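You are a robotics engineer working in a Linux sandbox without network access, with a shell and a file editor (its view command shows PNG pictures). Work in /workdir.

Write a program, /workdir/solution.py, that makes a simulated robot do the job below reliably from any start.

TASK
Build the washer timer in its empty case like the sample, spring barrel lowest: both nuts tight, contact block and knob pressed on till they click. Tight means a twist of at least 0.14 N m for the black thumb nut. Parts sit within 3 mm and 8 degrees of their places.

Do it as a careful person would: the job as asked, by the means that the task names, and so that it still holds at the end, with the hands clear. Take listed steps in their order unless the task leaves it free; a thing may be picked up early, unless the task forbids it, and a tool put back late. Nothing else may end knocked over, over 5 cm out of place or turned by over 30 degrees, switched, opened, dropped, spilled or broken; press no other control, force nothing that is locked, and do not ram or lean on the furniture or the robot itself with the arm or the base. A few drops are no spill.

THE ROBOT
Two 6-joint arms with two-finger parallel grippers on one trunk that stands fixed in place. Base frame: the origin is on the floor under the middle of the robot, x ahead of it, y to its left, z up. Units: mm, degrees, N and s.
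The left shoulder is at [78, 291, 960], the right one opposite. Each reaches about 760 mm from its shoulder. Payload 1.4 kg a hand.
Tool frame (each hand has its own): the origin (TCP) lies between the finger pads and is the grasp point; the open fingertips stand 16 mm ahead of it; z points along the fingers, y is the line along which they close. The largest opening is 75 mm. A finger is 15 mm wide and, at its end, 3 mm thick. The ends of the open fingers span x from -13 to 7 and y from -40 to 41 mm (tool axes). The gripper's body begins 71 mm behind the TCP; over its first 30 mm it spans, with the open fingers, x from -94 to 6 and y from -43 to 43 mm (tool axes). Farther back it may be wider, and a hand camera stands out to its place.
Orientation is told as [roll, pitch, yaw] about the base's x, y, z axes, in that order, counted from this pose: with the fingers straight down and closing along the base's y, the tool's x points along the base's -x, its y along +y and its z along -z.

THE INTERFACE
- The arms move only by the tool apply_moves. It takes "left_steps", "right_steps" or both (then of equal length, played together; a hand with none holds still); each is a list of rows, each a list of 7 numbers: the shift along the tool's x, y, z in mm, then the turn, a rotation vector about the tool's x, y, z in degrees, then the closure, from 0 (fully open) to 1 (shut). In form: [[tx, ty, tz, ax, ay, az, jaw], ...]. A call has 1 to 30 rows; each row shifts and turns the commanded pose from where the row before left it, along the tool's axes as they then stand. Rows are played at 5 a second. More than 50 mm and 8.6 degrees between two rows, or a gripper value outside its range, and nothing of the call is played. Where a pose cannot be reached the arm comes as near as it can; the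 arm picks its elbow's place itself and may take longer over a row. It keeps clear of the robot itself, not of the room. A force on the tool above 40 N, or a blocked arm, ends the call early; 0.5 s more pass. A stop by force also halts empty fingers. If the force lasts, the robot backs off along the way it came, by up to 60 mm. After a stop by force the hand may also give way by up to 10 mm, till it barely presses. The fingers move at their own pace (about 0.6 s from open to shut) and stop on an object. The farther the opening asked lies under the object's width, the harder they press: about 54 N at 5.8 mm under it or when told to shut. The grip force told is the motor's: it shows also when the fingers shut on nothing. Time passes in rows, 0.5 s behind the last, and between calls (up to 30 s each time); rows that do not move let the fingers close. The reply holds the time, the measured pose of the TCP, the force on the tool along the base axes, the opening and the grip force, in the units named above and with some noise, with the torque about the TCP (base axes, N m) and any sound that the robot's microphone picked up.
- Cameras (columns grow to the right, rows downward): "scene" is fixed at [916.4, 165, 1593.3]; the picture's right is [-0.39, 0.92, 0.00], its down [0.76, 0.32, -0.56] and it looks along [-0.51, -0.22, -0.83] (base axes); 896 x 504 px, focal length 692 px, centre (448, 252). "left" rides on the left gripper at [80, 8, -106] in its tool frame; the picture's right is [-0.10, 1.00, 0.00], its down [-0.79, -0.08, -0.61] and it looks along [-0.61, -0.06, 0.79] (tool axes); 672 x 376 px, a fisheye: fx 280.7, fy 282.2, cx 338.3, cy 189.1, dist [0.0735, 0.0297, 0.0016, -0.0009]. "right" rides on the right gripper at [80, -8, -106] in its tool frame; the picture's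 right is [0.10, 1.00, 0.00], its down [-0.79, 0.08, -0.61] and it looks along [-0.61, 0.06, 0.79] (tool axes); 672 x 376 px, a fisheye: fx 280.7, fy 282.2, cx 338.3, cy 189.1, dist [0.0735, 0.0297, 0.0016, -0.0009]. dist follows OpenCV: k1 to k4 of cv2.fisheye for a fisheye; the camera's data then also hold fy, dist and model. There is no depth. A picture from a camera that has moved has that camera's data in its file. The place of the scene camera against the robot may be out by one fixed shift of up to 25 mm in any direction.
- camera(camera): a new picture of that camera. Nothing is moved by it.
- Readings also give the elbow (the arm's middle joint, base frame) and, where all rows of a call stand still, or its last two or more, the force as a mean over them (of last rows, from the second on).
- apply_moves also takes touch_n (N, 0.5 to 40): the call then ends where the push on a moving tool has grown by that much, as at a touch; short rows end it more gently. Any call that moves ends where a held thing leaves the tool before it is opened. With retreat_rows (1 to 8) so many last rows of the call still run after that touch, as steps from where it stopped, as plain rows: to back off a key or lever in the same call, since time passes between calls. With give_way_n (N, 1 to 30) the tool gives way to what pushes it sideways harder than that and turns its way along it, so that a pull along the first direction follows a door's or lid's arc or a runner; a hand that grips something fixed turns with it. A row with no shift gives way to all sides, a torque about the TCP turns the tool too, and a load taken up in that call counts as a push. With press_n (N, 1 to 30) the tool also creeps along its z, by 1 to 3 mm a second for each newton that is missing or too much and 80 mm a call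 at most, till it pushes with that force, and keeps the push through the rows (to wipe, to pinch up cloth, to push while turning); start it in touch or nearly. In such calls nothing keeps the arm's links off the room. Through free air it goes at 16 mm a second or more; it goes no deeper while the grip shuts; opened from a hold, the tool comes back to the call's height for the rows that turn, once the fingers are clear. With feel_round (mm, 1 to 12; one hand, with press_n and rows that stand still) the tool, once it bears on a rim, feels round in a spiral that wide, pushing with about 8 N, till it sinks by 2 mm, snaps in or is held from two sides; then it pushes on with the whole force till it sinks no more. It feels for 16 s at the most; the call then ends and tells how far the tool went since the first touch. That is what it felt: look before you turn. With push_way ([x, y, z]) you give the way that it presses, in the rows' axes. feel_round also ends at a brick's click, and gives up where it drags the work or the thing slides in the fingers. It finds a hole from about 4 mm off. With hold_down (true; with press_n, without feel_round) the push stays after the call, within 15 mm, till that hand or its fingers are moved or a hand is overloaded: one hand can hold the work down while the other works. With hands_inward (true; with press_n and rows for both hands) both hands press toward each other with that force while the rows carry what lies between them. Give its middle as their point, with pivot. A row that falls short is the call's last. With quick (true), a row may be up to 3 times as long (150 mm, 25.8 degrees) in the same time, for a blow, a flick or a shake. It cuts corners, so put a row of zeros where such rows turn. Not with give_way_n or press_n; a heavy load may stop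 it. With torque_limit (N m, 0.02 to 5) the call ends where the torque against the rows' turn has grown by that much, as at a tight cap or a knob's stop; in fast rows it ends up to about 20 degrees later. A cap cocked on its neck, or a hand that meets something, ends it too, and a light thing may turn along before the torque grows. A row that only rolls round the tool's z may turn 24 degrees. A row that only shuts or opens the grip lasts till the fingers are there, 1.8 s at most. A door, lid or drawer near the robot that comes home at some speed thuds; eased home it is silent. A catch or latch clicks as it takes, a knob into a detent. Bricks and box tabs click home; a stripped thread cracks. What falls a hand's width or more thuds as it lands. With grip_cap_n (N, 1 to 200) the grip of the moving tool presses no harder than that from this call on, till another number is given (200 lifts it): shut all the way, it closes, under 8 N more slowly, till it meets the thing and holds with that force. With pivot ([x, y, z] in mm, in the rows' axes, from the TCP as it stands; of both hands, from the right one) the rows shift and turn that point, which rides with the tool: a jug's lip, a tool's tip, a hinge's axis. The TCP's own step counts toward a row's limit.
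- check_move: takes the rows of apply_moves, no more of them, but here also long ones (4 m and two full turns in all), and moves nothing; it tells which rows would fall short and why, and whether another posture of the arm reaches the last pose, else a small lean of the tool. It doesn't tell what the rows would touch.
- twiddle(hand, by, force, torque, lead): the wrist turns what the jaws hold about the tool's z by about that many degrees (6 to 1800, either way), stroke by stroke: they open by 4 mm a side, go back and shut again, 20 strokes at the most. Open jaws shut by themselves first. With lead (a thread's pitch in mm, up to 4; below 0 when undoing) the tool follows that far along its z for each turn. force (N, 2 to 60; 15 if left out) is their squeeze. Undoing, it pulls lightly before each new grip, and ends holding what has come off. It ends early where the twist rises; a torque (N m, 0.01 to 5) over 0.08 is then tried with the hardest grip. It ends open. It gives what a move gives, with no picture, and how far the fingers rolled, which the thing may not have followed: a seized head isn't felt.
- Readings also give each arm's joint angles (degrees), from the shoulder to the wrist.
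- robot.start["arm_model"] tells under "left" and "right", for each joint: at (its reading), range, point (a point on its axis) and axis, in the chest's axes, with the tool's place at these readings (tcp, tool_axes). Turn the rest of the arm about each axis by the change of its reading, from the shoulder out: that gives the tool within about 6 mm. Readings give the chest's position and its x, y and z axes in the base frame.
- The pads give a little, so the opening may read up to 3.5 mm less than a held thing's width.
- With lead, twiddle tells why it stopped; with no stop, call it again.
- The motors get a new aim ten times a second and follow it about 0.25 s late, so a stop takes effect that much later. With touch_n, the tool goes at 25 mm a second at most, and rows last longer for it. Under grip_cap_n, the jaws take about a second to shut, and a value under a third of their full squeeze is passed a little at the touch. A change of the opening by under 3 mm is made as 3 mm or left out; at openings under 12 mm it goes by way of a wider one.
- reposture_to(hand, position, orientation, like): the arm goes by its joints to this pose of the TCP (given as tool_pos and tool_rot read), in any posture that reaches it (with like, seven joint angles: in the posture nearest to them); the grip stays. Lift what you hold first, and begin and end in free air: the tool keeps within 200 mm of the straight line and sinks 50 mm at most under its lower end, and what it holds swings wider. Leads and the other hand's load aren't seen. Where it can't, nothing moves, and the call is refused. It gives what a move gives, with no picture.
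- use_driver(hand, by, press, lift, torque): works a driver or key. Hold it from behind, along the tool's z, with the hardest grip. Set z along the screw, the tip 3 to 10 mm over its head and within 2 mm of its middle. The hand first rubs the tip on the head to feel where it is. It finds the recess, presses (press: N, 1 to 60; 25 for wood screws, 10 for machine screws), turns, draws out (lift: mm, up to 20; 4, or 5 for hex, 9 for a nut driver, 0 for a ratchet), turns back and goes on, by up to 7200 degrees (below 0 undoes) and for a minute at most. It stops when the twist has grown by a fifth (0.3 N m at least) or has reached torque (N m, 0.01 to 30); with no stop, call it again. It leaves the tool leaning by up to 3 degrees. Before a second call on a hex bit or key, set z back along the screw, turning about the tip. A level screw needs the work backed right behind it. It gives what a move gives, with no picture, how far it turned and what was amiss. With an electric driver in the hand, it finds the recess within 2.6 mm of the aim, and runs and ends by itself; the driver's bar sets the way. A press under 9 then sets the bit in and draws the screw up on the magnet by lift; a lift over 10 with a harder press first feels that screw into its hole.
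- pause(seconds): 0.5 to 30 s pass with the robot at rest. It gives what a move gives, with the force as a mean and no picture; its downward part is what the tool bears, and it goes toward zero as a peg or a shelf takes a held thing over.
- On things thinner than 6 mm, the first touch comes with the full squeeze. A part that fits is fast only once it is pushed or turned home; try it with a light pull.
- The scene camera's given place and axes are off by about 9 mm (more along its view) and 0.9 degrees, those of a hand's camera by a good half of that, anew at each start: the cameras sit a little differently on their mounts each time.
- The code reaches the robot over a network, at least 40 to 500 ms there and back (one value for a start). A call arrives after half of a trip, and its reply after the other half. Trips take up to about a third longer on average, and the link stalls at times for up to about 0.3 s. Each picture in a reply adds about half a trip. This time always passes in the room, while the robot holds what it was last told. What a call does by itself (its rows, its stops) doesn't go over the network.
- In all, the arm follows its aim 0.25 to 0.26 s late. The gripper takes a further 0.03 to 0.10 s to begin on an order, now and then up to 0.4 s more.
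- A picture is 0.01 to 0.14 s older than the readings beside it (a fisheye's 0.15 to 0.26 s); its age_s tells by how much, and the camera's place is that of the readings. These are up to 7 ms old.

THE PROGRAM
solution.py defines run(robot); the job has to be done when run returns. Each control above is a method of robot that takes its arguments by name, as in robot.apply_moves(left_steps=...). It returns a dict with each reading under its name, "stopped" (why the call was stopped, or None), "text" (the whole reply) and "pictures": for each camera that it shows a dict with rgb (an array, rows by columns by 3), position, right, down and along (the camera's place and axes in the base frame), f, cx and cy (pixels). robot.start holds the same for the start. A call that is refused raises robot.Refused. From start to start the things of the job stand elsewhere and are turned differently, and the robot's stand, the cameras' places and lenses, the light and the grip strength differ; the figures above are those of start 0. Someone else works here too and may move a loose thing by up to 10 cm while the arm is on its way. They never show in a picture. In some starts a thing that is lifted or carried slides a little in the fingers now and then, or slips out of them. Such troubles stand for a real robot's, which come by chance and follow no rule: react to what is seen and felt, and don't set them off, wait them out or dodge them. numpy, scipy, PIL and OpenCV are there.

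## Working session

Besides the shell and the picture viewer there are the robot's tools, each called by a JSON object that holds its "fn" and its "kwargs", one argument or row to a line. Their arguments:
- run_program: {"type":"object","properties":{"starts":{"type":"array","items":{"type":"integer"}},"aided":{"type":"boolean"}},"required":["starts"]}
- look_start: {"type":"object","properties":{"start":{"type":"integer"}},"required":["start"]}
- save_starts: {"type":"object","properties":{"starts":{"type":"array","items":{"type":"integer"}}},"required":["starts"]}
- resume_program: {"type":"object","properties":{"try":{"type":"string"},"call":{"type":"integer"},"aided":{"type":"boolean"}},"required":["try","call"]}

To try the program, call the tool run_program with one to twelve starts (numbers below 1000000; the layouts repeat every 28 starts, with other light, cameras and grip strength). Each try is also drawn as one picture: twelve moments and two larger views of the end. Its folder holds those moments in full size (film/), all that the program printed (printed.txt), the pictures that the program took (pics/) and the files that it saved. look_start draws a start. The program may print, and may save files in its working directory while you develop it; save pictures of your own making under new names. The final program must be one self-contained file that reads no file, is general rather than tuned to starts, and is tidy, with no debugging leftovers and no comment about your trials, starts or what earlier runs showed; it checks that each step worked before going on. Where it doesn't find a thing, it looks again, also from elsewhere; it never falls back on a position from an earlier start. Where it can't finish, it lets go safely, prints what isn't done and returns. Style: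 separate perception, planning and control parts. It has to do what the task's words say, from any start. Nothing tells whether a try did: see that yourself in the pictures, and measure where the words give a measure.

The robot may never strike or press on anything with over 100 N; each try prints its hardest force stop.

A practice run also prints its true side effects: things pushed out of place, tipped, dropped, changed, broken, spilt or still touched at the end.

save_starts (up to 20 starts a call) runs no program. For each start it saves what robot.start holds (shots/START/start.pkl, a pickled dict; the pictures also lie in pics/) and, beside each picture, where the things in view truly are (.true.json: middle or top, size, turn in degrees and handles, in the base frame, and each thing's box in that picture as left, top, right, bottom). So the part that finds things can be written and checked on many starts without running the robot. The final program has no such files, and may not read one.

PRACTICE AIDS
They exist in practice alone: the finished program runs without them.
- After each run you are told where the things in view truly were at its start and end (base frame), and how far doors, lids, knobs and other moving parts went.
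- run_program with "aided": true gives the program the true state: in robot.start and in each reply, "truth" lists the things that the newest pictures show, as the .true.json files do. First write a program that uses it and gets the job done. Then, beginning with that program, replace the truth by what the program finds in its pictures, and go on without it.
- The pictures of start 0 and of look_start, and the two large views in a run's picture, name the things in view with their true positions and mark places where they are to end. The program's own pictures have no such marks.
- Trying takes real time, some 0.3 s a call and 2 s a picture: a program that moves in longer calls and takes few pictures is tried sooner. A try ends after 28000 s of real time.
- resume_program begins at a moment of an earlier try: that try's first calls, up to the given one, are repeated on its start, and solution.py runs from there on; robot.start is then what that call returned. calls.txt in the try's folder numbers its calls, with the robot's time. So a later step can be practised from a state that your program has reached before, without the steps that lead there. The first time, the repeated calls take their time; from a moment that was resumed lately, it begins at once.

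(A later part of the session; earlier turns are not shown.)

```bash
cd /workdir; cat src/25_finding.py src/15_things.py
```

```text
# ======================================================================================
# Perception: finding the case and the loose parts
# ======================================================================================

BENCH_HEIGHT = 738.0


def hue(image):
    """Red over green and green over blue, as logarithms."""
    return -np.diff(np.log(image + 0.03), axis=-1)


def tint(image, middle, width):
    """How near each pixel comes to a hue."""
    return np.exp(-0.5 * np.sum(((hue(image) - middle) / width) ** 2, -1), dtype=np.float32) * (image.max(-1) > 0.12)


def woodiness(image):
    return tint(image, (0.3, 0.38), (0.13, 0.17))


def ground_grid(low, high, pitch, height=0.0):
    x, y = (np.arange(a, b, pitch) for a, b in zip(low, high))
    return np.stack(np.meshgrid(x, y, [height], indexing="ij"), -1)[:, :, 0]


def find_case(picture):
    """The robot's base in the case frame, roughly, from the wooden bases on the green mat."""
    picture.pose = picture.told
    grid = ground_grid((-100, -900), (1100, 900), 4, BENCH_HEIGHT + 10)
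    pixels = picture.pixels(grid)
    looks = np.dstack([woodiness(picture.image), tint(picture.image, (-0.14, 0.2), (0.1, 0.15))])
    looks = sample(cv2.GaussianBlur(looks, (0, 0), 1), pixels) * picture.shows(pixels)[..., None]
    window = ground_grid((-320, -320), (321, 321), 4, 100)
    _, stuff, _ = cast([(CASE, HERE), (BENCH, HERE)], 1e5 * UP, unit(window - 1e5 * UP).reshape(-1, 3))
    stuff = stuff.reshape(window.shape[:2])
    templates = [cv2.GaussianBlur(np.select([stuff == STUFFS.index(s) for s in ("wood", "mat", "tray")], weights,
                                            0).astype(np.float32), (0, 0), 1)
                 for weights in ((5, -0.3, -1), (0, 0.3, -0.5))]
    found = []
    for yaw in np.arange(0.0, 360, 3):
        spin = cv2.getRotationMatrix2D((80, 80), yaw, 1)
        score = sum(cv2.filter2D(looks[..., k], -1, cv2.warpAffine(template, spin, template.shape))
                    for k, template in enumerate(templates))
        found.append((score.max(), yaw, *grid.reshape(-1, 3)[score.argmax()]))
    _, yaw, x, y, _ = max(found)
    return inverse(upright((x, y, BENCH_HEIGHT), yaw))


def search_camera(picture, doubt, others=()):
    """Fits the pose of a picture within a wide doubt, beginning with the outlines of the wooden bases."""
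    guess = picture.pose
    outline = outline_of(picture, (CASE, BENCH), HERE, width=0.5)
    wooden = outline.stuff == STUFFS.index("wood")
    k = np.flatnonzero(wooden[:, 0] != wooden[:, 1])[::4]
    if len(k) < 10:
        return Fit(guess)
    inward = outline.normals[k] * np.where(wooden[k, 1:], 1, -1)
    wood, root = woodiness(picture.image), np.linalg.cholesky(doubt)
    random = np.random.default_rng(0)

    def ranked(middle, share, blur, count):
        soft = cv2.GaussianBlur(wood, (0, 0), blur)
        steps = np.vstack([middle, middle + share * random.normal(size=(count, 6)) @ root.T])
        pixels = picture.project(moved(inverse(guess @ nudge(steps)), outline.points[k]))
        rise = sample(soft, pixels + 2 * inward) - sample(soft, pixels - (2 + blur) * inward)
        return steps[np.argsort(-(rise * picture.shows(pixels)).sum(1))]

    fits = []
    for step in ranked(np.zeros(6), 1.3, 4, 8000)[:4]:
        for share, blur in ((0.4, 3), (0.2, 2), (0.1, 1.5)):
            step = ranked(step, share, blur, 1000)[0]
        picture.pose = guess @ nudge(step)
        fits.append(fit_camera(picture, doubt / 4, others, (6, 4, 3, 2, 1.5)))
    picture.pose = guess
    return max(fits, key=lambda fit: fit.support)


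# The ranges of red over green, of green over blue and of the brightness of lit faces.
SHADES = {
    "grey": [(-0.04, 0.1), (-0.05, 0.2), (0.3, 1)], "white": [(-0.03, 0.09), (0, 0.17), (0.6, 1)],
    "yellow": [(0, 0.25), (0.45, 1.4), (0.6, 1)], "blue": [(-0.6, -0.17), (-0.55, -0.22), (0.4, 1)],
    "brass": [(0, 0.33), (0.1, 1.3), (0.35, 1)], "red": [(0.5, 1.2), (0, 0.25), (0.55, 1)],
    "brown": [(0.26, 0.5), (0.15, 0.42), (0.3, 0.8)], "black": [(-0.02, 0.12), (-0.02, 0.2), (0.1, 0.5)],
    "cream": [(-0.02, 0.1), (0, 0.22), (0.65, 1)], "clear": [(-0.1, 0.15), (-0.1, 0.22), (0.3, 1)],
    "bore": [(-1, 1), (-1, 1), (0, 1)],
}


def shade_match(image, stuff):
    """How well the colour of each pixel goes with a stuff."""
    low, high = np.array(SHADES[stuff]).T
    shade = np.concatenate([hue(image), image.max(-1, keepdims=True)], -1)
    off = (shade - np.clip(shade, low, high)) / (0.04, 0.06, 0.07)
    return np.exp(-0.5 * np.sum(off ** 2, -1), dtype=np.float32)


def edge_field(image):
    """The direction of the edge at each pixel as a doubled angle, with a length near one at clear edges."""
    along_x, along_y = np.gradient(cv2.GaussianBlur(np.log(image + 0.15), (0, 0), 1), axis=(0, 1))
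    doubled = np.sum((along_x + 1j * along_y) ** 2, -1)
    doubled /= np.abs(doubled) + 0.04 ** 2
    return np.dstack([doubled.real, doubled.imag]).astype(np.float32)


def face_template(solid, stance):
    """The height of a solid's largest level face, and from above: its edge field and the stuffs on it."""
    half = int(solid.radius) + 4
    window = ground_grid((-half, -half), (half + 0.5, half + 0.5), 1.0)
    eye = moved(stance, solid.middle) * (1, 1, 0) + 1e5 * UP
    reach, stuff, _ = cast([(solid, stance)], eye, unit(window - 1e5 * UP).reshape(-1, 3))
    heights, stuff = (1e5 - reach).reshape(window.shape[:2]), stuff.reshape(window.shape[:2])
    height = np.median(heights[stuff > 0])
    stuff = np.where(heights > height + 1, solid.stuff[0], stuff)
    field = edge_field(np.where(stuff[..., None] > 0, PALETTE[stuff], 2.0))
    return height, field / np.sum(field ** 2), stuff


def bore_match(picture, solid, pose):
    """A factor that is the lower the less dark the holes of a solid look."""
    bores = solid.cylinders[solid.stuff[len(solid.boxes):] == STUFFS.index("bore")]
    if not len(bores):
        return 0.9
    x, y, radius, _, top = bores.T[..., None]
    cos, sin = ALL_ROUND[:, :2, 0].T

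    def brightness(off):
        points = np.stack([x + off * cos, y + off * sin, top + 0 * cos], -1)
        return sample(picture.image, picture.pixels(moved(pose, points))).mean(-1)

    darkest = brightness(radius * (np.arange(len(cos)) % 5) / 4).min(1)
    face = np.median(brightness(radius + 2.3), 1)
    return 0.5 + 0.5 * np.clip(3 * (1 - darkest / np.maximum(face, 0.01)), 0, 1).mean()


def sight_part(picture, part, stances, area, others, count=5):
    """The likeliest (score, pose) of a part within an area; it rests in one of the stances among the others."""
    height = face_template(part.solid, stances[0])[0]
    margin = int(part.solid.radius) + 4
    grid = ground_grid(area[0] - margin, area[1] + margin, 1.0, height)
    sight = grid[::2, ::2] - picture.pose[:3, 3]
    free = cast(others, picture.pose[:3, 3], unit(sight).reshape(-1, 3))[0].reshape(sight.shape[:2]) > length(sight) - 1
    pixels = picture.pixels(grid)
    shown = picture.shows(pixels, 2) & free.repeat(2, 0).repeat(2, 1)[:len(grid), :grid.shape[1]]
    image = np.clip(sample(picture.image, pixels), 0, 1)
    field = edge_field(image) * shown[..., None]
    matches = {stuff: shade_match(image, STUFFS[stuff]) * shown for stuff in set(part.solid.stuff)}
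    best, stance_at = np.zeros(shown.shape), np.zeros(shown.shape, int)
    for k, stance in enumerate(stances):
        _, edges, stuffs = face_template(part.solid, stance)
        outline = sum(cv2.filter2D(field[..., c], -1, edges[..., c]) for c in range(2))
        colour = sum(cv2.filter2D(match, -1, (stuffs == stuff) / np.sum(stuffs > 0))
                     for stuff, match in matches.items())
        score = np.maximum(outline, 0) * colour
        stance_at[score > best], best = k, np.maximum(best, score)
    best[:margin] = best[-margin:] = best[:, :margin] = best[:, -margin:] = 0
    found = []
    for _ in range(count):
        at = np.unravel_index(best.argmax(), best.shape)
        stance = stances[stance_at[at]]
        pose = shifted(stance, (grid[at] - moved(stance, part.solid.middle)) * (1, 1, 0))
        found.append((best[at] * bore_match(picture, part.solid, pose), pose))
        best[length(grid - grid[at]) < 12] = 0
    return sorted(found, key=lambda sighting: -sighting[0])


def share_seen(picture, part, pose, others):
    """How much of a part at a pose a picture would show."""
    points = moved(pose, part.corners)
    sight = points - picture.pose[:3, 3]
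    free = cast(others, picture.pose[:3, 3], unit(sight))[0] > length(sight) - 8
    return np.mean(free & picture.shows(picture.pixels(points)))


def clarity(picture, part, pose, others):
    """The weight of a picture as a witness for a part at a pose."""
    sight = picture.pose[:3, 3] - pose[:3, 3]
    return share_seen(picture, part, pose, others) ** 3 * (unit(sight)[2] * picture.focal[0] / length(sight)) ** 2


def sight_part_in_all(pictures, part, stances, area, others):
    """(score, pose) of a part's likeliest places, each rated by all pictures that show that place."""
    sightings = [sight_part(picture, part, stances, area, others) for picture in pictures]
    rated = []
    for own, found in enumerate(sightings):
        for _, pose in found:
            middle = moved(pose, part.solid.middle)
            votes = np.array([max(score * (length(moved(other, part.solid.middle) - middle) < 9) for score, other in seen)
                              for seen in sightings])
            weights = np.array([clarity(picture, part, pose, others) for picture in pictures])
            if (votes * weights).argmax() == own:
                rated.append((votes @ weights / (weights.sum() + 0.05), pose))
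    return rated


WORKPLACE = np.array([(-200.0, -300.0), (130.0, 470.0)])
IN_CASE = np.array([(-40.0, -60.0), (40.0, 60.0)])
LEAST_SCORE = 0.2


def around(point, reach):
    return np.array([point[:2] - reach, point[:2] + reach])


def turned(pose, yaws):
    """The pose, turned about the vertical through its origin."""
    return frame(about_z(yaws) @ pose[:3, :3], pose[:3, 3])


def hiding_places(part, anywhere):
    """The stances and areas in which a loose part is looked for."""
    if part.kind == "plate":
        on_trestle = turned(upright(PLATE_AT), np.r_[-6:7:3, 174:187:3]), around(np.array(PLATE_AT), 30)
        return [on_trestle] + [(turned(raised(HERE, z), np.r_[0:360:3]), WORKPLACE) for z in (0, 10) if anywhere]
    stances = [HERE[None]] if part.round else [ALL_ROUND @ LYING, ALL_ROUND][:1 + anywhere]
    return [(s, WORKPLACE) for s in stances] + [(raised(s, FLOOR), IN_CASE) for s in stances if anywhere]


class World:
    """What is known about the parts."""

    def __init__(self):
        self.parts = timer_parts()
        self.base = None        # the robot's
        self.false_leads = []

    def loose_bodies(self, without=None):
        """Everything but the housings and the mat."""
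        parts = [(p.solid, p.pose) for p in self.parts if p is not without and p.pose is not None]
        return [*FURNITURE, (TRUNK, self.base), *parts]

    def bodies(self, without=None):
        return HOUSINGS + self.loose_bodies(without)

    def bodies_before(self, part):
        """All but the part, as it will be when the parts before it are built in."""
        turn_of = self.parts.index(part)
        waiting = [(p.solid, p.pose) for p in self.parts[turn_of + 1:] if p.pose is not None]
        return HOUSINGS + FURNITURE + [(p.solid, p.seat) for p in self.parts[:turn_of]] + waiting

    def missing(self):
        return [part for part in self.parts if part.pose is None]

    @staticmethod
    def settled(part, pose):
        """The pose in which a part that is left at about this pose comes to rest."""
        stance = LYING if part.kind == "block" and lean_of(pose) > 45 else HERE
        pose = pose @ inverse(stance)
        ground = ground_at(pose[:3, 3]) if pose[2, 3] < 7 else pose[2, 3]
        return upright((*pose[:2, 3], ground), yaw_of(pose)) @ stance

    def survey(self, pictures, wanted):
        """Looks for all loose parts afresh, and for the wanted one also in odd places.

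        Parts that the pictures do not show keep their places.
        """
        before = {part: part.pose for part in self.parts if not part.mounted}
        for part in before:
            part.pose = None
        self._assign(pictures, list(before), anywhere=False)
        for part in self.missing():
            part.pose = before[part]
        if wanted.pose is None:
            self._assign(pictures, [wanted], anywhere=True)

    def _assign(self, pictures, parts, anywhere):
        """Gives the parts the best sightings that no other part has a better claim to."""
        sightings = [(score, pose, part) for part in parts for stances, area in hiding_places(part, anywhere)
                     for score, pose in sight_part_in_all(pictures, part, stances, area, self.bodies())]
        for score, pose, part in sorted(sightings, key=lambda sighting: -sighting[0]):
            middle = moved(pose, part.solid.middle)
            claimed = any(length(moved(other.pose, other.solid.middle) - middle) < 19
                          for other in self.parts if other.pose is not None)
            refuted = any(name == part.name and length(place - middle) < 12 for name, place in self.false_leads)
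            unlikely = part.kind == "plate" and length(pose[:2, 3] - PLATE_AT[:2]) > 45
            if score > LEAST_SCORE * (1 + unlikely / 2) and part.pose is None and not claimed and not refuted:
                part.pose = self.settled(part, pose)
                part.score = score  #DBG


# ======================================================================================
# What the things and the hand look like
# ======================================================================================

COLOURS = {
    "unknown": (np.nan,) * 3, "steel": (np.nan,) * 3, "wood": (.68, .52, .35), "tray": (.30, .30, .31),
    "mat": (.40, .50, .40), "white": (.85, .85, .83), "yellow": (.80, .62, .12), "blue": (.20, .32, .62),
    "brass": (.85, .62, .18), "red": (.70, .22, .20), "black": (.17, .17, .17), "cream": (.80, .78, .68),
    "brown": (.58, .36, .27), "grey": (.58, .58, .58), "clear": (.60, .63, .62), "bore": (.04, .04, .04),
}
STUFFS = list(COLOURS)
PALETTE = np.array(list(COLOURS.values()))

FLOOR = 15.0
POST_TOP = 52.7
PLATE_TOP = 56.7
STUD_TOP = 66.0
SHAFT_TOP = 67.7
POSTS = ((0.0, -60.0), (0.0, 60.0))
SHAFT = (0.0, 22.0)
POCKET = (-35.0, 22.0)
PINS = {"white": (8.07, -36.5, 16.9), "yellow": (-5.47, -17.5, 21.9), "blue": (15.3, -3.0, 26.9)}
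PIN_LENGTH = 15.6


def walls(x, y, half_x, half_y, thick, low, high):
    return [(x - half_x, x - half_x + thick, y - half_y, y + half_y, low, high, "tray"),
            (x + half_x - thick, x + half_x, y - half_y, y + half_y, low, high, "tray"),
            (x - half_x, x + half_x, y - half_y, y - half_y + thick, low, high, "tray"),
            (x - half_x, x + half_x, y + half_y - thick, y + half_y, low, high, "tray")]


def housing(x, y):
    boxes = [(x - 55.5, x + 55.5, y - 79.1, y + 79.1, 0, 12, "wood"),
             (x - 47.85, x + 47.85, y - 68.9, y + 68.9, 12, FLOOR, "tray")]
    return boxes + walls(x, y, 47.85, 68.9, 2.6, 12, 19.6)


def case_solid():
    cylinders = [(*SHAFT, 3, FLOOR, SHAFT_TOP, "steel")]
    cylinders += [(x, y, 3.1, 12, 12.8, "steel") for x in (-50, 50) for y in (-74, 74)]
    for x, y in POSTS:
        cylinders += [(x, y, 5, FLOOR, POST_TOP, "tray"), (x, y, 2, POST_TOP, STUD_TOP, "steel")]
    for x, y, seat in PINS.values():
        cylinders += [(x, y, 3.9, FLOOR, seat, "tray"), (x, y, 1.2, seat, seat + PIN_LENGTH, "steel")]
    return Solid(housing(0, 0) + walls(*POCKET, 9, 17, 2.7, FLOOR, 20.8), cylinders)


HERE = np.eye(4)
CASE = case_solid()
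SAMPLE_AT = (8.0, -197.6)
MAT_EDGES = np.array([(-166.7, 75.5), (-295.2, 289.7)])
TABLE = -3.0
BENCH = Solid([(*MAT_EDGES.ravel(), TABLE, 0, "mat")] + housing(*SAMPLE_AT))
SIGN = Solid([(54, 64, -238, -158, 64, 95, "unknown"), (56, 66, -202, -194, 0, 95, "unknown")])
PLATE_AT = (-106.1, -194.7, 10.0)
TRESTLE = Solid([(-24, 24, y - 3.5, y + 3.5, -10, 0, "wood") for y in (-40, 40)])
TRUNK = Solid([(-60, 180, -445, 445, 800, 850, "unknown")])     # in the robot's base frame; it may overhang the mat


def ground_at(points):
    """The height of the mat or the table under points."""
    inside = (points[..., :2] > MAT_EDGES[:, 0]) & (points[..., :2] < MAT_EDGES[:, 1])
    return np.where(inside.all(-1), 0, TABLE)


# The rim of a finger's pad (x, z), from its tip backwards, and the finger's thickness along z.
PAD_RIM = np.array([(4.2, 15.6), (3.1, 15.2), (-0.1, 15), (-2.9, 14.4), (-7, 11), (-9.25, 9.5), (-12.3, 5.3),
                    (-16.1, 1.1), (-19.45, -2.9), (-22.8, -7), (-26.6, -10.6), (-30.5, -14.2)])
FINGER_BACK = 6.5
FINGER_THICKNESS = np.array([(13.6, 3.2), (9.8, 3.84), (5.3, 4.6), (0.6, 5.3), (-3, 6.1), (-6.8, 6.8),
                             (-10.8, 7.4), (-17.8, 9.9), (-24, 12.6), (-30.4, 14.9), (-35.2, 17.5),
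                             (-53, 24.6)])
FINGERTIP = np.array([4.5, 0, 15.7])    # the lowest point of a leaning finger
CAMERA_AT = np.array([80.0, 0, -106])
FULL_OPENING = 75.0


def finger_lines(opening, side):
    """The far rim of a finger's pad and the near outer edge of the finger, in the tool frame."""
    rim = np.c_[PAD_RIM[:, 0], np.full(len(PAD_RIM), side * opening / 2), PAD_RIM[:, 1]]
    z, thickness = FINGER_THICKNESS.T
    return rim, np.c_[np.full(len(z), FINGER_BACK), side * (opening / 2 + thickness), z]


def shut_hand():
    """Points over the fingers and, with some room to spare, over the gripper, its camera and the wrist.

    A fourth column tells to which side a point moves as the fingers open.
    """
    points = []
    for z in (15.7, 14.4, *np.arange(12, -30, -3), *np.arange(-32, -72, -6)):
        front = np.interp(-z, [*-PAD_RIM[:, 1], 72], [*PAD_RIM[:, 0], -85])
        back = FINGER_BACK if z < 14 else FINGERTIP[0] + FINGERTIP[2] - z
        thickness = np.interp(-z, -FINGER_THICKNESS[:, 0], FINGER_THICKNESS[:, 1])
        for x in np.linspace(front, back, int(min(2 + (back - front) / 4, 9))):
            points += [(x, side * out, z, side) for side in (-1, 1) for out in (0, thickness)]
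    points += [(x, y, -68, 0) for x in np.linspace(-98, 10, 9) for y in np.linspace(-48, 48, 7)]
    ball = unit(np.array([(x, y, z) for x in (0, 1, 2) for y in (-2, -1, 0, 1, 2) for z in (-2, -1, 1, 2)]))
    for centre, radius in ((CAMERA_AT, 24), ((20, 0, -130), 35), ((-44, 0, -190), 55)):
        points += [(*point, 0) for point in centre + radius * ball]
    return np.array(points)


SHUT_HAND = shut_hand()


def hand_points(opening):
    return SHUT_HAND[:, :3] + np.asarray(opening)[..., None, None] * SHUT_HAND[:, 3:] * (0, 0.5, 0)


# ======================================================================================
# The parts and the ways to hold them
# ======================================================================================

@dataclass(eq=False)
class Part:
    """A part of the timer. Its frame lies in the middle of its underside as it is built in."""
    name: str
    solid: Solid
    seat: np.ndarray        # its pose when built in
    entry: float            # how far over its seat it meets its pin, stud, shaft or pocket
    grips: np.ndarray       # tool poses in its frame
    widths: np.ndarray      # between the fingers, for each grip
    kind: str = "round"     # or "block" or "plate"
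    fastening: str = ""     # "click" or "thread"
    hub: bool = False       # it is held by a hub over a wider disc
    teeth: float = 0.0      # their depth
    ripple: float = 0.0     # how far lobes, ribs or blurred teeth stand off the round rim
    pose: np.ndarray = None
    mounted: bool = False   # it sits on its pin, stud or shaft or in its pocket
    done: bool = False

    def __post_init__(self):
        self.widths = np.broadcast_to(self.widths, len(self.grips))
        self.corners = np.vstack(self.solid.hulls())
        self.round = self.kind == "round"


def stack(bore, *discs):
    """A round solid from the radius of its bore and (radius, top, stuff) of its discs, the lowest first."""
    lows = [0] + [top for _, top, _ in discs]
    cylinders = [(0, 0, radius, low, top, stuff) for (radius, top, stuff), low in zip(discs, lows)]
    if bore:
        cylinders.append((0, 0, bore, lows[-1] - 0.1, lows[-1] + 0.02, "bore"))
    return Solid(cylinders=cylinders, spacing=1.5)


TILTS = np.arange(-40.0, 51, 5)
ALL_ROUND = upright(np.zeros(3), np.arange(0.0, 360, 10))
LYING = frame(turn((0, 90, 0)), (-15, 0, 6))        # the contact block with its strips up
LEANING = frame(turn((0, 12, 0)), (0, 0, 1.3))      # the same, about to tip onto its foot


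def pinches(tip, tilts=TILTS):
    """Tool poses whose pads shut on the z axis with the fingertips at that height."""
    axes = tool_axes(tilts, 0.0)
    lower = np.maximum(((FINGERTIP[::2] - PAD_RIM[:6]) @ axes[:, 2, ::2].T).max(0), 0)
    return frame(axes, np.c_[0.11 * tilts - 4.4, 0 * tilts, tip + lower] - axes @ FINGERTIP)


def round_part(name, solid, place, peg_top, width, tip, **more):
    return Part(name, solid, upright(place), peg_top - place[2], pinches(tip), width, **more)


def gear(colour, radius):
    solid = stack(1.75, (radius, 4.1, colour), (6.33, 14.1, colour))
    pin = PINS[colour]
    return round_part(f"{colour} gear", solid, pin, pin[2] + PIN_LENGTH, 13, 5.5, hub=True, teeth=2.2, ripple=0.3)


def contact_block():
    boxes = [(-5.95, 5.95, -13.9, 13.9, 0, 29.2, "brown")]
    for y in (-8, 0, 8):
        boxes += [(-6.3, -5.8, y - 2.16, y + 2.16, 11.8, 29.8, "brass"),
                  (-6.3, 6.3, y - 2.16, y + 2.16, 29.1, 29.8, "brass")]
    axes = np.concatenate([tool_axes(np.arange(-135.0, 136, 5), heading) for heading in (0.0, 180.0)])
    by_sides = frame(axes, (-1.5, 0, 20) - axes @ (0.5, 0, 9.5))
    by_ends = np.concatenate([inverse(LYING) @ upright((0, 0, 0), heading) @ pinches(3) for heading in (-90, 90)])
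    widths = [28] * len(by_sides) + [30] * len(by_ends)
    return Part("contact block", Solid(boxes, spacing=1.5), upright((*POCKET, FLOOR)), 5.8,
                np.concatenate([by_sides, by_ends]), widths, "block", "click")


def top_plate():
    holes = [(x, y, radius, 3.9, 4.02, "bore") for (x, y), radius in zip((*POSTS, SHAFT), (3.05, 3.05, 3.5))]
    solid = Solid([(-20, 20, -71, 71, 0, 4, "clear")], holes, spacing=1.5)
    grips = [upright((0, y, 0), heading + skew) @ pinches(-2.5) for heading in (-90, 90)
             for y, skew in ((-20, 0), (0, 0), (20, 0), (60, 0), (60, -15), (60, 15))]
    return Part("top plate", solid, upright((0, 0, POST_TOP)), SHAFT_TOP - POST_TOP, np.concatenate(grips), 40, "plate")


def timer_parts():
    """All parts in the order of building."""
    barrel = stack(4.15, (18.8, 10.7, "grey"), (6.85, 16.7, "grey"))
    brass = stack(3.75, (22.95, 3.9, "brass"), (7.5, 9.8, "brass"))
    cam = stack(3.75, (12, 7.8, "red"))
    nut = stack(3.25, (9.85, 12, "black"))
    knob = stack(0, (15.75, 16.7, "cream"), (13.9, 18.7, "cream"))
    return [round_part("spring barrel", barrel, (*SHAFT, FLOOR), SHAFT_TOP, 14, 11, hub=True),
            gear("white", 14.05), gear("yellow", 17.05), gear("blue", 19),
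            round_part("brass gear", brass, (*SHAFT, 31.8), SHAFT_TOP, 15, 4.1, hub=True, teeth=2.2, ripple=0.2),
            round_part("switch cam", cam, (*SHAFT, 41.7), SHAFT_TOP, 25, 1.5, ripple=0.8),
            contact_block(), top_plate(),
            *(round_part("thumb nut", nut, (*post, PLATE_TOP), STUD_TOP, 20, 3, fastening="thread") for post in POSTS),
            round_part("knob", knob, (*SHAFT, PLATE_TOP + 2.1), SHAFT_TOP, 32, 8, fastening="click")]


SAMPLE_PARTS = [(part.solid, shifted(part.seat, (*SAMPLE_AT, 0))) for part in timer_parts()]
FURNITURE = [(SIGN, HERE), (TRESTLE, upright(PLATE_AT)), *SAMPLE_PARTS]
HOUSINGS = [(CASE, HERE), (BENCH, HERE)]
```

```bash
cd /workdir; cat src/50_arm.py src/20_tracking.py
```

```text
# ======================================================================================
# Control: one arm with its gripper and camera
# ======================================================================================

class Trouble(Exception):
    """A step did not go as planned."""


def read_pose(reply, side):
    axes = Rotation.from_euler("xyz", reply[f"{side}_tool_rot"], degrees=True).as_matrix()
    return frame(axes @ FINGERS_DOWN, reply[f"{side}_tool_pos"])


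class Arm:
    """Moves an arm through the friction of its joints.

    A joint trails its aim by a lag that depends on the way it runs. The aims are set that much ahead,
    and the lags are learnt from where the joints come to rest.
    """
    LAG = np.array([0.7, 1.4, 0.95, 0.9, 0.9, 0.85])
    FLEX = np.array([0.08, 0.07, 0.04, 0.15, 0.08, 0.13])     # reading ahead of the link, per degree of lag
    PLAY = np.array([0.17, 0, 0, 0, 0.08, 0])                 # the same, by backlash
    STIFFNESS = np.array([1400.0, 1400, 1400, 175, 175, 175])  # N mm per degree of lag

    def __init__(self, robot, side):
        start = robot.start
        self.robot, self.side = robot, side
        self.chain = Chain(start["arm_model"][side], np.round(start["chest position"], -1))
        self.model = None
        self.told_mount = inverse(read_pose(start, side)) @ Picture(start["pictures"][side]).told
        self.mount = self.told_mount
        self.lag = np.array([-self.LAG, self.LAG])
        self.closure = 0.0
        self.aim = None
        self.clicked = False    # the last sound of a push fit was that of going home
        self._read(start)

    # -- readings

    def _set_joints(self, read):
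        lag = np.zeros(6) if self.aim is None else self.aim - read
        self.read_joints = read
        self.joints = read - self.FLEX * lag - self.PLAY * np.tanh(lag / 0.12)

    def _read(self, reply):
        self._set_joints(self.chain.solve(read_pose(reply, self.side)))
        self.reply, self.opening = reply, reply[f"{self.side}_width"]
        for sound in re.findall(r"\b(snap|click|pop)", reply["text"].partition("heard:")[2].partition("\n")[0]):
            self.clicked = sound != "pop"

    @property
    def tool(self):
        return self.model.tool(self.joints)

    def miss(self, goal, point=FINGERTIP):
        """From a point of the tool to where it would be at the goal."""
        return moved(goal, point) - moved(self.tool, point)

    # -- commands

    def _ask(self, control, **arguments):
        try:
            return getattr(self.robot, control)(**arguments)
        except self.robot.Refused as refusal:
            raise Trouble(f"the {self.side} arm refuses: {refusal}") from refusal

    def _rows(self, aims):
        poses = self.chain.pose(np.vstack([self.aim, aims]))
        return step_of(inverse(poses[:-1]) @ poses[1:])

    def _cut(self, aims, longest):
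        """The aims with more put in between wherever a row would be too long."""
        for _ in range(4):
            rows = self._rows(aims)
            cuts = 1 + (np.maximum(length(rows[:, :3]) / 48, length(rows[:, 3:]) / 8.3) / longest).astype(int)
            aims = np.vstack([np.linspace(a, b, n + 1)[1:] for a, b, n in zip([self.aim, *aims], aims, cuts)])
        return aims

    def send(self, steps, aim, **options):
        """Plays steps of the commanded pose, which end at the aim (None if that is not known)."""
        rows = [[*map(float, step), self.closure] for step in steps]
        reply = self._ask("apply_moves", **{f"{self.side}_steps": rows}, **options)
        self.aim = None if reply["stopped"] or "out of reach" in reply["text"] else aim
        self._read(reply)
        return self.aim is not None

    def play(self, aims, **options):
        """Commands a list of joint aims; tells whether all were played."""
        aims = self._cut(np.array(aims), 3 if options.get("quick") else 1)
        batches = (aims[k:k + 30] for k in range(0, len(aims), 30))
        return all(self.send(self._rows(batch), batch[-1], **options) for batch in batches)

    def take_command(self):
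        """Sets the aim to where the arm stands, if it is not known."""
        if self.aim is None:
            aim = self.joints + self.lag.mean(0)
            pose = self.chain.pose(aim)
            angles = Rotation.from_matrix(pose[:3, :3] @ FINGERS_DOWN).as_euler("xyz", degrees=True)
            reply = self._ask("reposture_to", hand=self.side, position=pose[:3, 3].tolist(),
                              orientation=angles.tolist(), like=np.insert(aim, 2, 0).tolist())
            self.aim = aim
            self._read(reply)

    def aims_for(self, path):
        """The aims that run the joints along a path, and the way in which each joint runs last."""
        self.take_command()
        aims, before, way = [], self.joints, np.zeros(6)
        lag = np.clip(self.aim - self.joints, *self.lag)
        for joints in path:
            running = np.abs(joints - before) > 0.03
            way = np.where(running, np.sign(joints - before), way)
            lag = np.where(running, np.where(way > 0, self.lag[1], self.lag[0]), lag)
            if not aims and np.abs(before + lag - self.aim).max() > 0.3:
                aims.append(before + lag)
            aims.append(joints + lag)
            before = np.where(running, joints, before)
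        return np.array(aims), way

    def follow(self, path, free=True, **options):
        """Runs the joints along a path; free says that nothing should be in the way."""
        path = np.clip(path, *(self.chain.limits + (2.5, -2.5)).T)
        for _ in range(3):
            start, (aims, way) = self.joints, self.aims_for(path)
            done = self.play([*aims, aims[-1]], **options)
            short = path[-1] - self.joints
            if not free:
                return done
            if done and np.abs(short).max() < 2.5:
                lesson = np.clip(short, -0.6, 0.6) * (way * (path[-1] - start) > 0.6)
                self.lag += lesson * np.where([way < 0, way > 0], 0.4, 0.1)
                return True
            note("  short", short)  #DBG
            self.aim = None
            if self.reply["stopped"]:
                break
            path = path[length(path - self.joints).argmin():]
        raise Trouble(f"the {self.side} arm did not get where it was sent")

    def line(self, goal, pace):
        """Joints along the straight way to a tool pose, slowing down towards its end."""
        step = step_of(inverse(self.tool) @ goal)
        count = int(np.ceil(max(length(step[:3]), 4 * length(step[3:])) / pace)) + 1
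        share = 1 - np.linspace(1, 0, count + 1)[1:] ** 1.4
        return self.model.joints_for(between(self.tool, goal, share))

    def glide(self, goal, pace=12.0, **options):
        return self.follow(self.line(goal, pace), **options)

    def lift(self, height):
        """Goes straight up with the three joints that cannot sway the hand sideways."""
        path = self.line(raised(self.tool, height), pace=15)
        self.follow(np.where(PITCHING, path, self.joints))

    def swing(self, joints, rise=None):
        """Goes to a posture through free air; rise tells for tool poses how much higher they have to be."""
        count = int(np.ceil(np.abs(joints - self.joints).max() / 5.5)) + 2
        share = (1 - np.cos(np.linspace(0, np.pi, count + 1)[1:, None])) / 2
        path = self.joints + share * (joints - self.joints)
        if rise is not None:
            apart = np.abs(np.arange(count) - np.arange(count)[:, None])
            for _ in range(2):
                tools = self.model.tool(path)
                lever = length((tools[:, :3, 3] - self.model.shoulder_at)[:, :2])
                path[:, SHOULDER] -= np.degrees((rise(tools) - 15 * np.maximum(apart - 1, 0)).max(1) / lever)
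        self.follow(np.vstack([path, joints]))

    def rates(self, point):
        """How a point of the tool moves per degree of each joint, one row a joint."""
        poses = self.model.tool(self.joints + np.vstack([np.zeros(6), 0.01 * np.eye(6)]))
        places = moved(poses, [point])[:, 0]
        return (places[1:] - places[0]) / 0.01

    def downward(self):
        """The steps of the joints that lower the tool by a millimetre."""
        here, lower = self.model.joints_for(raised(self.tool, np.array([[0], [-1]])))
        return (lower - here) * PITCHING

    def deepen(self, depth):
        """Goes on downwards from the last aim."""
        self.take_command()
        self.play(self.aim + np.outer([depth / 2, depth, depth], self.downward()))

    def settle(self, point, height):
        """Goes on downwards where a point of the tool has stopped short of a height."""
        for _ in range(2):
            over = moved(self.tool, point)[2] - height
            if over > 1.2:
                note(f"  deepen {over:.1f}")  #DBG
                self.deepen(min(over + 0.5, 6))

    def dip(self, point, target, depth, may_roll=False):
        """Brings a point of the tool to a target close by and then straight down.

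        The base joint is too coarse for this, so the wrist makes the sideways step.
        """
        rates, miss = self.rates(point), target - moved(self.tool, point)
        axes = self.chain.walk(self.joints)[1] @ self.model.stand[:3, :3].T
        across = axes[SHOULDER]
        used = [1, 2, 3]
        if may_roll and abs(rates[5] @ across) > max(0.35, abs(miss @ across) / 5):
            used.append(5)
        elif abs(miss @ across) > 0.5:
            used.append(4)
        over, down = np.zeros(6), self.downward()
        over[used] = (*miss, 0) @ np.linalg.pinv(np.c_[rates, axes @ across][used])
        path = [over * (share, share, share, share, 1, 1) for share in (0.3, 0.7)]
        path += [over + down * step for step in np.linspace(0, depth, 2 + int(depth / 2.5))]
        self.follow(self.joints + path, free=False)

    def load(self, point, force):
        """The lags with which the joints press a point of the tool with a force."""
        return np.degrees(self.rates(point) @ force) / self.STIFFNESS * (1 + self.FLEX)

    def choose_opening(self, opening):
        """Sets the opening that the fingers take during the next move."""
        self.closure = float(np.clip(1 - opening / FULL_OPENING, 0, 1))

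    def set_opening(self, opening, **options):
        self.choose_opening(opening)
        self.send(np.zeros((1, 6)), self.aim, **options)

    # -- the camera

    def snap(self):
        """A picture of the hand's camera."""
        picture = Picture(self.robot.camera(camera=self.side)["pictures"][self.side])
        self._set_joints(self.chain.solve(picture.told @ inverse(self.told_mount)))
        picture.joints, picture.opening = self.joints, self.opening
        return picture

    def pose_picture(self, picture):
        picture.pose = self.model.tool(picture.joints) @ self.mount
        picture.hidden[:] = 0
        picture.hide_hand(self.mount, picture.opening)

    def camera_doubt(self, joints):
        to_camera = adjoint(inverse(self.mount))
        return to_camera @ self.model.doubt_at(joints) @ to_camera.T

    def learn(self, picture, fit, jolt=0.0):
        to_camera = adjoint(inverse(self.mount))
        information = to_camera.T @ fit.information @ to_camera
        self.model.learn(picture.joints, fit.pose @ inverse(self.mount), information, jolt)
        picture.pose = self.model.tool(picture.joints) @ self.mount



# ======================================================================================
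# Perception: pictures and the fitting of models to their edges
# ======================================================================================

class Picture:
    """A camera picture with its lens."""

    def __init__(self, data):
        self.image = data["rgb"].astype(np.float32) / 255
        self.linear = self.image ** 2.2
        self.focal = np.array([data["f"], data.get("fy", data["f"])])
        self.centre = np.array([data["cx"], data["cy"]]) - 0.5
        self.fisheye = data["dist"] if data.get("model") == "fisheye" else None
        axes = Rotation.from_matrix(np.array([data["right"], data["down"], data["along"]]).T)
        self.told = frame(axes.as_matrix(), data["position"])
        self.hidden = np.zeros(self.image.shape[:2], np.uint8)
        self.pose = None        # in the case frame
        self.fit = None         # of that pose, if the picture shows the case

    def _bend(self, angle):
        return angle * np.polyval([*self.fisheye[::-1], 1], angle * angle)

    def project(self, points):
        """Pixels of points in the camera's frame."""
        if self.fisheye is None:
            return points[..., :2] / np.maximum(points[..., 2:], 1e-3) * self.focal + self.centre
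        off_axis = np.maximum(length(points[..., :2]), 1e-9)
        bent = self._bend(np.minimum(np.arctan2(off_axis, points[..., 2]), 1.5))
        return points[..., :2] * (bent / off_axis)[..., None] * self.focal + self.centre

    def pixels(self, points):
        """Pixels of points in the case frame."""
        return self.project(moved(inverse(self.pose), points))

    def rays(self, pixels):
        flat = (pixels - self.centre) / self.focal
        if self.fisheye is None:
            return unit(np.concatenate([flat, np.ones_like(flat[..., :1])], -1))
        angles = np.linspace(0, 1.5, 1501)
        angle = np.interp(length(flat), self._bend(angles), angles)[..., None]
        return np.concatenate([unit(flat) * np.sin(angle), np.cos(angle)], -1)

    def shows(self, pixels, border=4):
        """Which pixels lie in the picture and are not hidden by the hand."""
        rows, columns = self.hidden.shape
        u, v = np.round(pixels[..., 0]).astype(int), np.round(pixels[..., 1]).astype(int)
        inside = (u >= border) & (u < columns - border) & (v >= border) & (v < rows - border)
        return inside & (self.hidden[np.where(inside, v, 0), np.where(inside, u, 0)] == 0)

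    def hide(self, points, margin=3):
        """Marks the outline of points in the camera's frame as hidden."""
        hull = cv2.convexHull(np.round(self.project(points)).astype(np.int32))
        cv2.fillConvexPoly(self.hidden, hull, 1)
        cv2.polylines(self.hidden, [hull], True, 1, 2 * margin)

    def hide_hand(self, mount, opening):
        """Marks the fingers and the gripper's body as hidden; mount is the camera in the tool frame."""
        to_camera = inverse(mount)
        for side in (-1, 1):
            rim, edge = finger_lines(opening, side)
            root = [(-75, side * opening / 2, -62), (FINGER_BACK, side * (opening / 2 + 25), -58)]
            self.hide(moved(to_camera, np.vstack([rim, edge[:7]])))
            self.hide(moved(to_camera, np.vstack([rim[5:], edge[6:], root])))
        wide = max(50, opening / 2 + 26)
        body = [(x, y, z) for x in (-94, 9) for y in np.linspace(-wide, wide, 7) for z in (-53, -110)]
        self.hide(moved(to_camera, body))


def sample(image, pixels):
    pixels = pixels.astype(np.float32)
    return cv2.remap(image, pixels[..., 0], pixels[..., 1], cv2.INTER_CUBIC, borderMode=cv2.BORDER_REPLICATE)


@dataclass
class Outline:
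    """Edge points that a picture should show."""
    points: np.ndarray      # in the frame of the tracked thing
    normals: np.ndarray     # in the picture
    contrast: np.ndarray    # change of colour along the normal; NaN where it is not known
    stuff: np.ndarray       # behind and ahead of the edge


def outline_of(picture, solids, pose, others=(), width=2.0, tops_only=False):
    """The visible, clean edges of solids that stand at pose among the other bodies."""
    to_camera = inverse(picture.pose) @ pose
    eye = picture.pose[:3, 3]
    bodies = [(solid, pose) for solid in solids] + list(others)
    edges = [solid.edges(inverse(to_camera)[:3, 3]) for solid in solids]
    points, tangents = (np.vstack(column) for column in zip(*edges))
    seen = moved(to_camera, points)
    pixels = picture.project(seen)
    along = (picture.project(seen + 0.1 * tangents @ to_camera[:3, :3].T) - pixels) * 10
    k = np.flatnonzero(picture.shows(pixels) & (seen[:, 2] > 10) & (length(along) > 0.25))
    sight = moved(pose, points[k]) - eye
    k = k[cast(bodies, eye, unit(sight))[0] > length(sight) - 0.3]
    normals = unit(along[k])[:, ::-1] * (-1, 1)
    probes = pixels[k, None] + np.array([-width, -0.25, 0.25, width])[:, None] * normals[:, None]
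    _, stuff, top = cast(bodies, eye, picture.rays(probes).reshape(-1, 3) @ picture.pose[:3, :3].T)
    stuff, top = stuff.reshape(-1, 4), top.reshape(-1, 4)
    look = 2 * stuff + top
    clean = (look[:, 1] != look[:, 2]) & (look[:, 0] == look[:, 1]) & (look[:, 2] == look[:, 3])
    if tops_only:
        clean &= (np.isin(stuff[:, 1:3], solids[0].stuff) & top[:, 1:3]).any(1)
    colour = PALETTE[stuff[:, 1:3]] * np.where(top[:, 1:3], 1, 0.5)[..., None]
    mat_rim = (np.sort(stuff[:, 1:3]) == (0, STUFFS.index("mat"))).all(1)
    colour[mat_rim] = np.sign(stuff[mat_rim, 1:3, None]) * (-1, 2, -1)      # whatever lies beyond is less green
    return Outline(points[k][clean], normals[clean], (colour[:, 1] - colour[:, 0])[clean], stuff[clean, 1:3])


def find_edges(image, pixels, normals, contrast, reach):
    """Offset along the normal and strength of the likeliest edge near each pixel of a linear image."""
    offsets = np.arange(-reach - 2, reach + 2.01, 0.5)
    line = pixels[:, None] + offsets[:, None] * normals[:, None]
    across = (normals[:, ::-1] * (-1, 1))[:, None]
    profile = sum(sample(image, line + side * across) for side in (-1, 0, 1)) / 3
    slope = (profile[:, 4:] - profile[:, :-4]) * 0.45 / (np.abs(profile).mean((1, 2), keepdims=True) + 0.01) ** 0.55
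    offsets = offsets[2:-2]
    known = np.isfinite(contrast[:, 0])
    expected = np.where(known[:, None], contrast, 1)
    expected = unit(expected - 0.7 * expected.mean(1, keepdims=True))
    strength = np.where(known[:, None], np.einsum("nkc,nc->nk", slope, expected), length(slope))
    inner = strength[:, 1:-1]
    peak = (inner >= strength[:, :-2]) & (inner > strength[:, 2:]) & (inner > 0)
    rank = np.where(peak, np.sqrt(np.abs(inner)) * np.exp(-0.5 * (offsets[1:-1] / reach) ** 2), 0)
    best, each = rank.argmax(1) + 1, np.arange(len(rank))
    before, at, after = (strength[each, best + k] for k in (-1, 0, 1))
    fine = 0.25 * np.clip((before - after) / np.minimum(before - 2 * at + after, -1e-9), -1, 1)
    return offsets[best] + fine, np.where(rank.max(1) > 0, at, 0)


@dataclass
class Fit:
    """The result of fitting a model to a picture."""
    pose: np.ndarray
    information: np.ndarray = field(default_factory=lambda: np.zeros((6, 6)))
    support: float = 0.0    # share of the expected edge points that were found
    count: int = 0          # number of the expected edge points


EDGE_NOISE = 0.8    # px; neighbouring edge points share their errors


def fit_edges(image, lens, start, doubt, outline_at, reaches, clear=0.08, slack=0.0):
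    """Moves a pose (thing to camera) until its outline lies on the image's edges.

    doubt is the covariance of the start as a step in the thing's own frame; outline_at gives the
    Outline for a pose; reaches are the search widths in pixels, round by round. clear is the strength
    of a clear edge; slack tells by how many pixels the true outline may differ from the model's.
    """
    prior = np.linalg.inv(doubt)
    total, fit = np.zeros(6), Fit(start)
    for reach in np.add(reaches, 1.5 * slack):
        pose = start @ nudge(total)
        outline = outline_at(pose)
        if len(outline.points) < 8:
            return Fit(start)
        pixels = lens.project(moved(pose, outline.points))
        offset, strength = find_edges(image, pixels, outline.normals, outline.contrast, reach)
        probes = pose @ nudge(np.eye(6) * 1e-3)
        slopes = np.einsum("kni,ni->nk", lens.project(moved(probes, outline.points)) - pixels, outline.normals) * 1e3
        trust = np.clip(strength / clear, 0, 1) ** 2
        step = np.zeros(6)
        for scale in np.geomspace(reach, max(0.4, reach / 5, 1.5 * slack), 8):
            weight = trust / (1 + ((offset - slopes @ step) / scale) ** 2) ** 2 / max(EDGE_NOISE, scale / 2) ** 2
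            information = slopes.T @ (slopes * weight[:, None])
            step = np.linalg.solve(information + prior, slopes.T @ (weight * offset) - prior @ total)
        total = step_of(nudge(total) @ nudge(step))
        support = np.mean(trust * (np.abs(offset - slopes @ step) < 0.7 + slack))
        fit = Fit(start @ nudge(total), information, support, len(offset))
    return fit


def fit_part(picture, part, pose, doubt, others=(), reaches=(6, 3, 2, 1.5)):
    """Fits the pose of a part to a picture whose own pose is known; its teeth are blurred away."""
    def outline_at(to_camera):
        return outline_of(picture, [part.solid], picture.pose @ to_camera, others, tops_only=part.kind != "block")

    start = inverse(picture.pose) @ pose
    scale = picture.focal[0] / length(start[:3, 3])
    blur = 0.35 * part.teeth * scale
    image = cv2.GaussianBlur(picture.linear, (0, 0), blur) if blur > 0.5 else picture.linear
    fit = fit_edges(image, picture, start, doubt, outline_at, reaches, 0.08 / np.hypot(1, blur), part.ripple * scale)
    fit.pose = picture.pose @ fit.pose
    return fit


def adjoint(pose):
    """Turns a small step in the frame at pose into the same motion in the outer frame."""
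    axes, (x, y, z) = pose[:3, :3], pose[:3, 3]
    lever = np.radians(np.array([[0, -z, y], [z, 0, -x], [-y, x, 0]]))
    return np.block([[axes, lever @ axes], [np.zeros((3, 3)), axes]])


def spread(shift, angle):
    """The covariance of a step from its standard deviations."""
    return np.diag(np.r_[np.broadcast_to(shift, 3), np.broadcast_to(angle, 3)].astype(float) ** 2)


def along_own_axes(pose, doubt):
    """The covariance of a step along the outer axes, told along the axes of a pose."""
    back = np.kron(np.eye(2), pose[:3, :3].T)
    return back @ doubt @ back.T


def fit_camera(picture, doubt, others=(), reaches=(6, 3, 2, 1.5)):
    """Fits the pose of a picture to the case, the sample and the mat."""
    guess = picture.pose
    to_case = adjoint(guess)

    def outline_at(to_camera):
        picture.pose = inverse(to_camera)
        return outline_of(picture, (CASE, BENCH), np.eye(4), others)

    fit = fit_edges(picture.linear, picture, inverse(guess), to_case @ doubt @ to_case.T, outline_at, reaches)
    picture.pose = guess
    pose = inverse(fit.pose)
    to_case = adjoint(pose)
    return Fit(pose, to_case.T @ fit.information @ to_case, fit.support, fit.count)


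def fit_mount(pictures, told_mount):
    """Where a hand's camera truly sits in the tool frame, from pictures with the fingers open."""
    lens, image = pictures[0], np.mean([p.linear for p in pictures], 0)
    points, tangents, outward = [], [], []
    for side in (-1, 1):
        for line, out in zip(finger_lines(FULL_OPENING, side), (-side, side)):
            for share in (0.17, 0.5, 0.83):
                points.append(line[:-1] + share * np.diff(line, axis=0))
                tangents.append(unit(np.diff(line, axis=0)))
                outward.append(np.tile((0, out, 0), (len(line) - 1, 1)))
    points, tangents, outward = np.vstack(points), np.vstack(tangents), np.vstack(outward)

    def outline_at(pose):
        pixels = lens.project(moved(pose, points))
        normals = unit(lens.project(moved(pose, points + 0.1 * tangents)) - pixels)[:, ::-1] * (-1, 1)
        normals *= np.sign(np.sum(normals * (lens.project(moved(pose, points + outward)) - pixels), 1))[:, None]
        return Outline(points, normals, np.ones((len(points), 3)), None)

    start = inverse(told_mount)
    normals = outline_at(start).normals
    bright = cv2.GaussianBlur(np.log(image.max(2) + 0.02), (0, 0), 1.5)
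    grid = np.arange(-15, 15.1, 1.5)
    starts = start @ frame(origin=np.stack(np.meshgrid(grid, grid, grid), -1).reshape(-1, 3))
    pixels = lens.project(moved(starts, points))
    rise = sample(bright, pixels + 2 * normals) - sample(bright, pixels - 2 * normals)
    start = starts[np.minimum(rise, 1).sum(1).argmax()]
    fit = fit_edges(image, lens, start, spread(5, 0.4), outline_at, (4, 3, 2, 1.5))
    fit.pose = inverse(fit.pose)
    return fit
```

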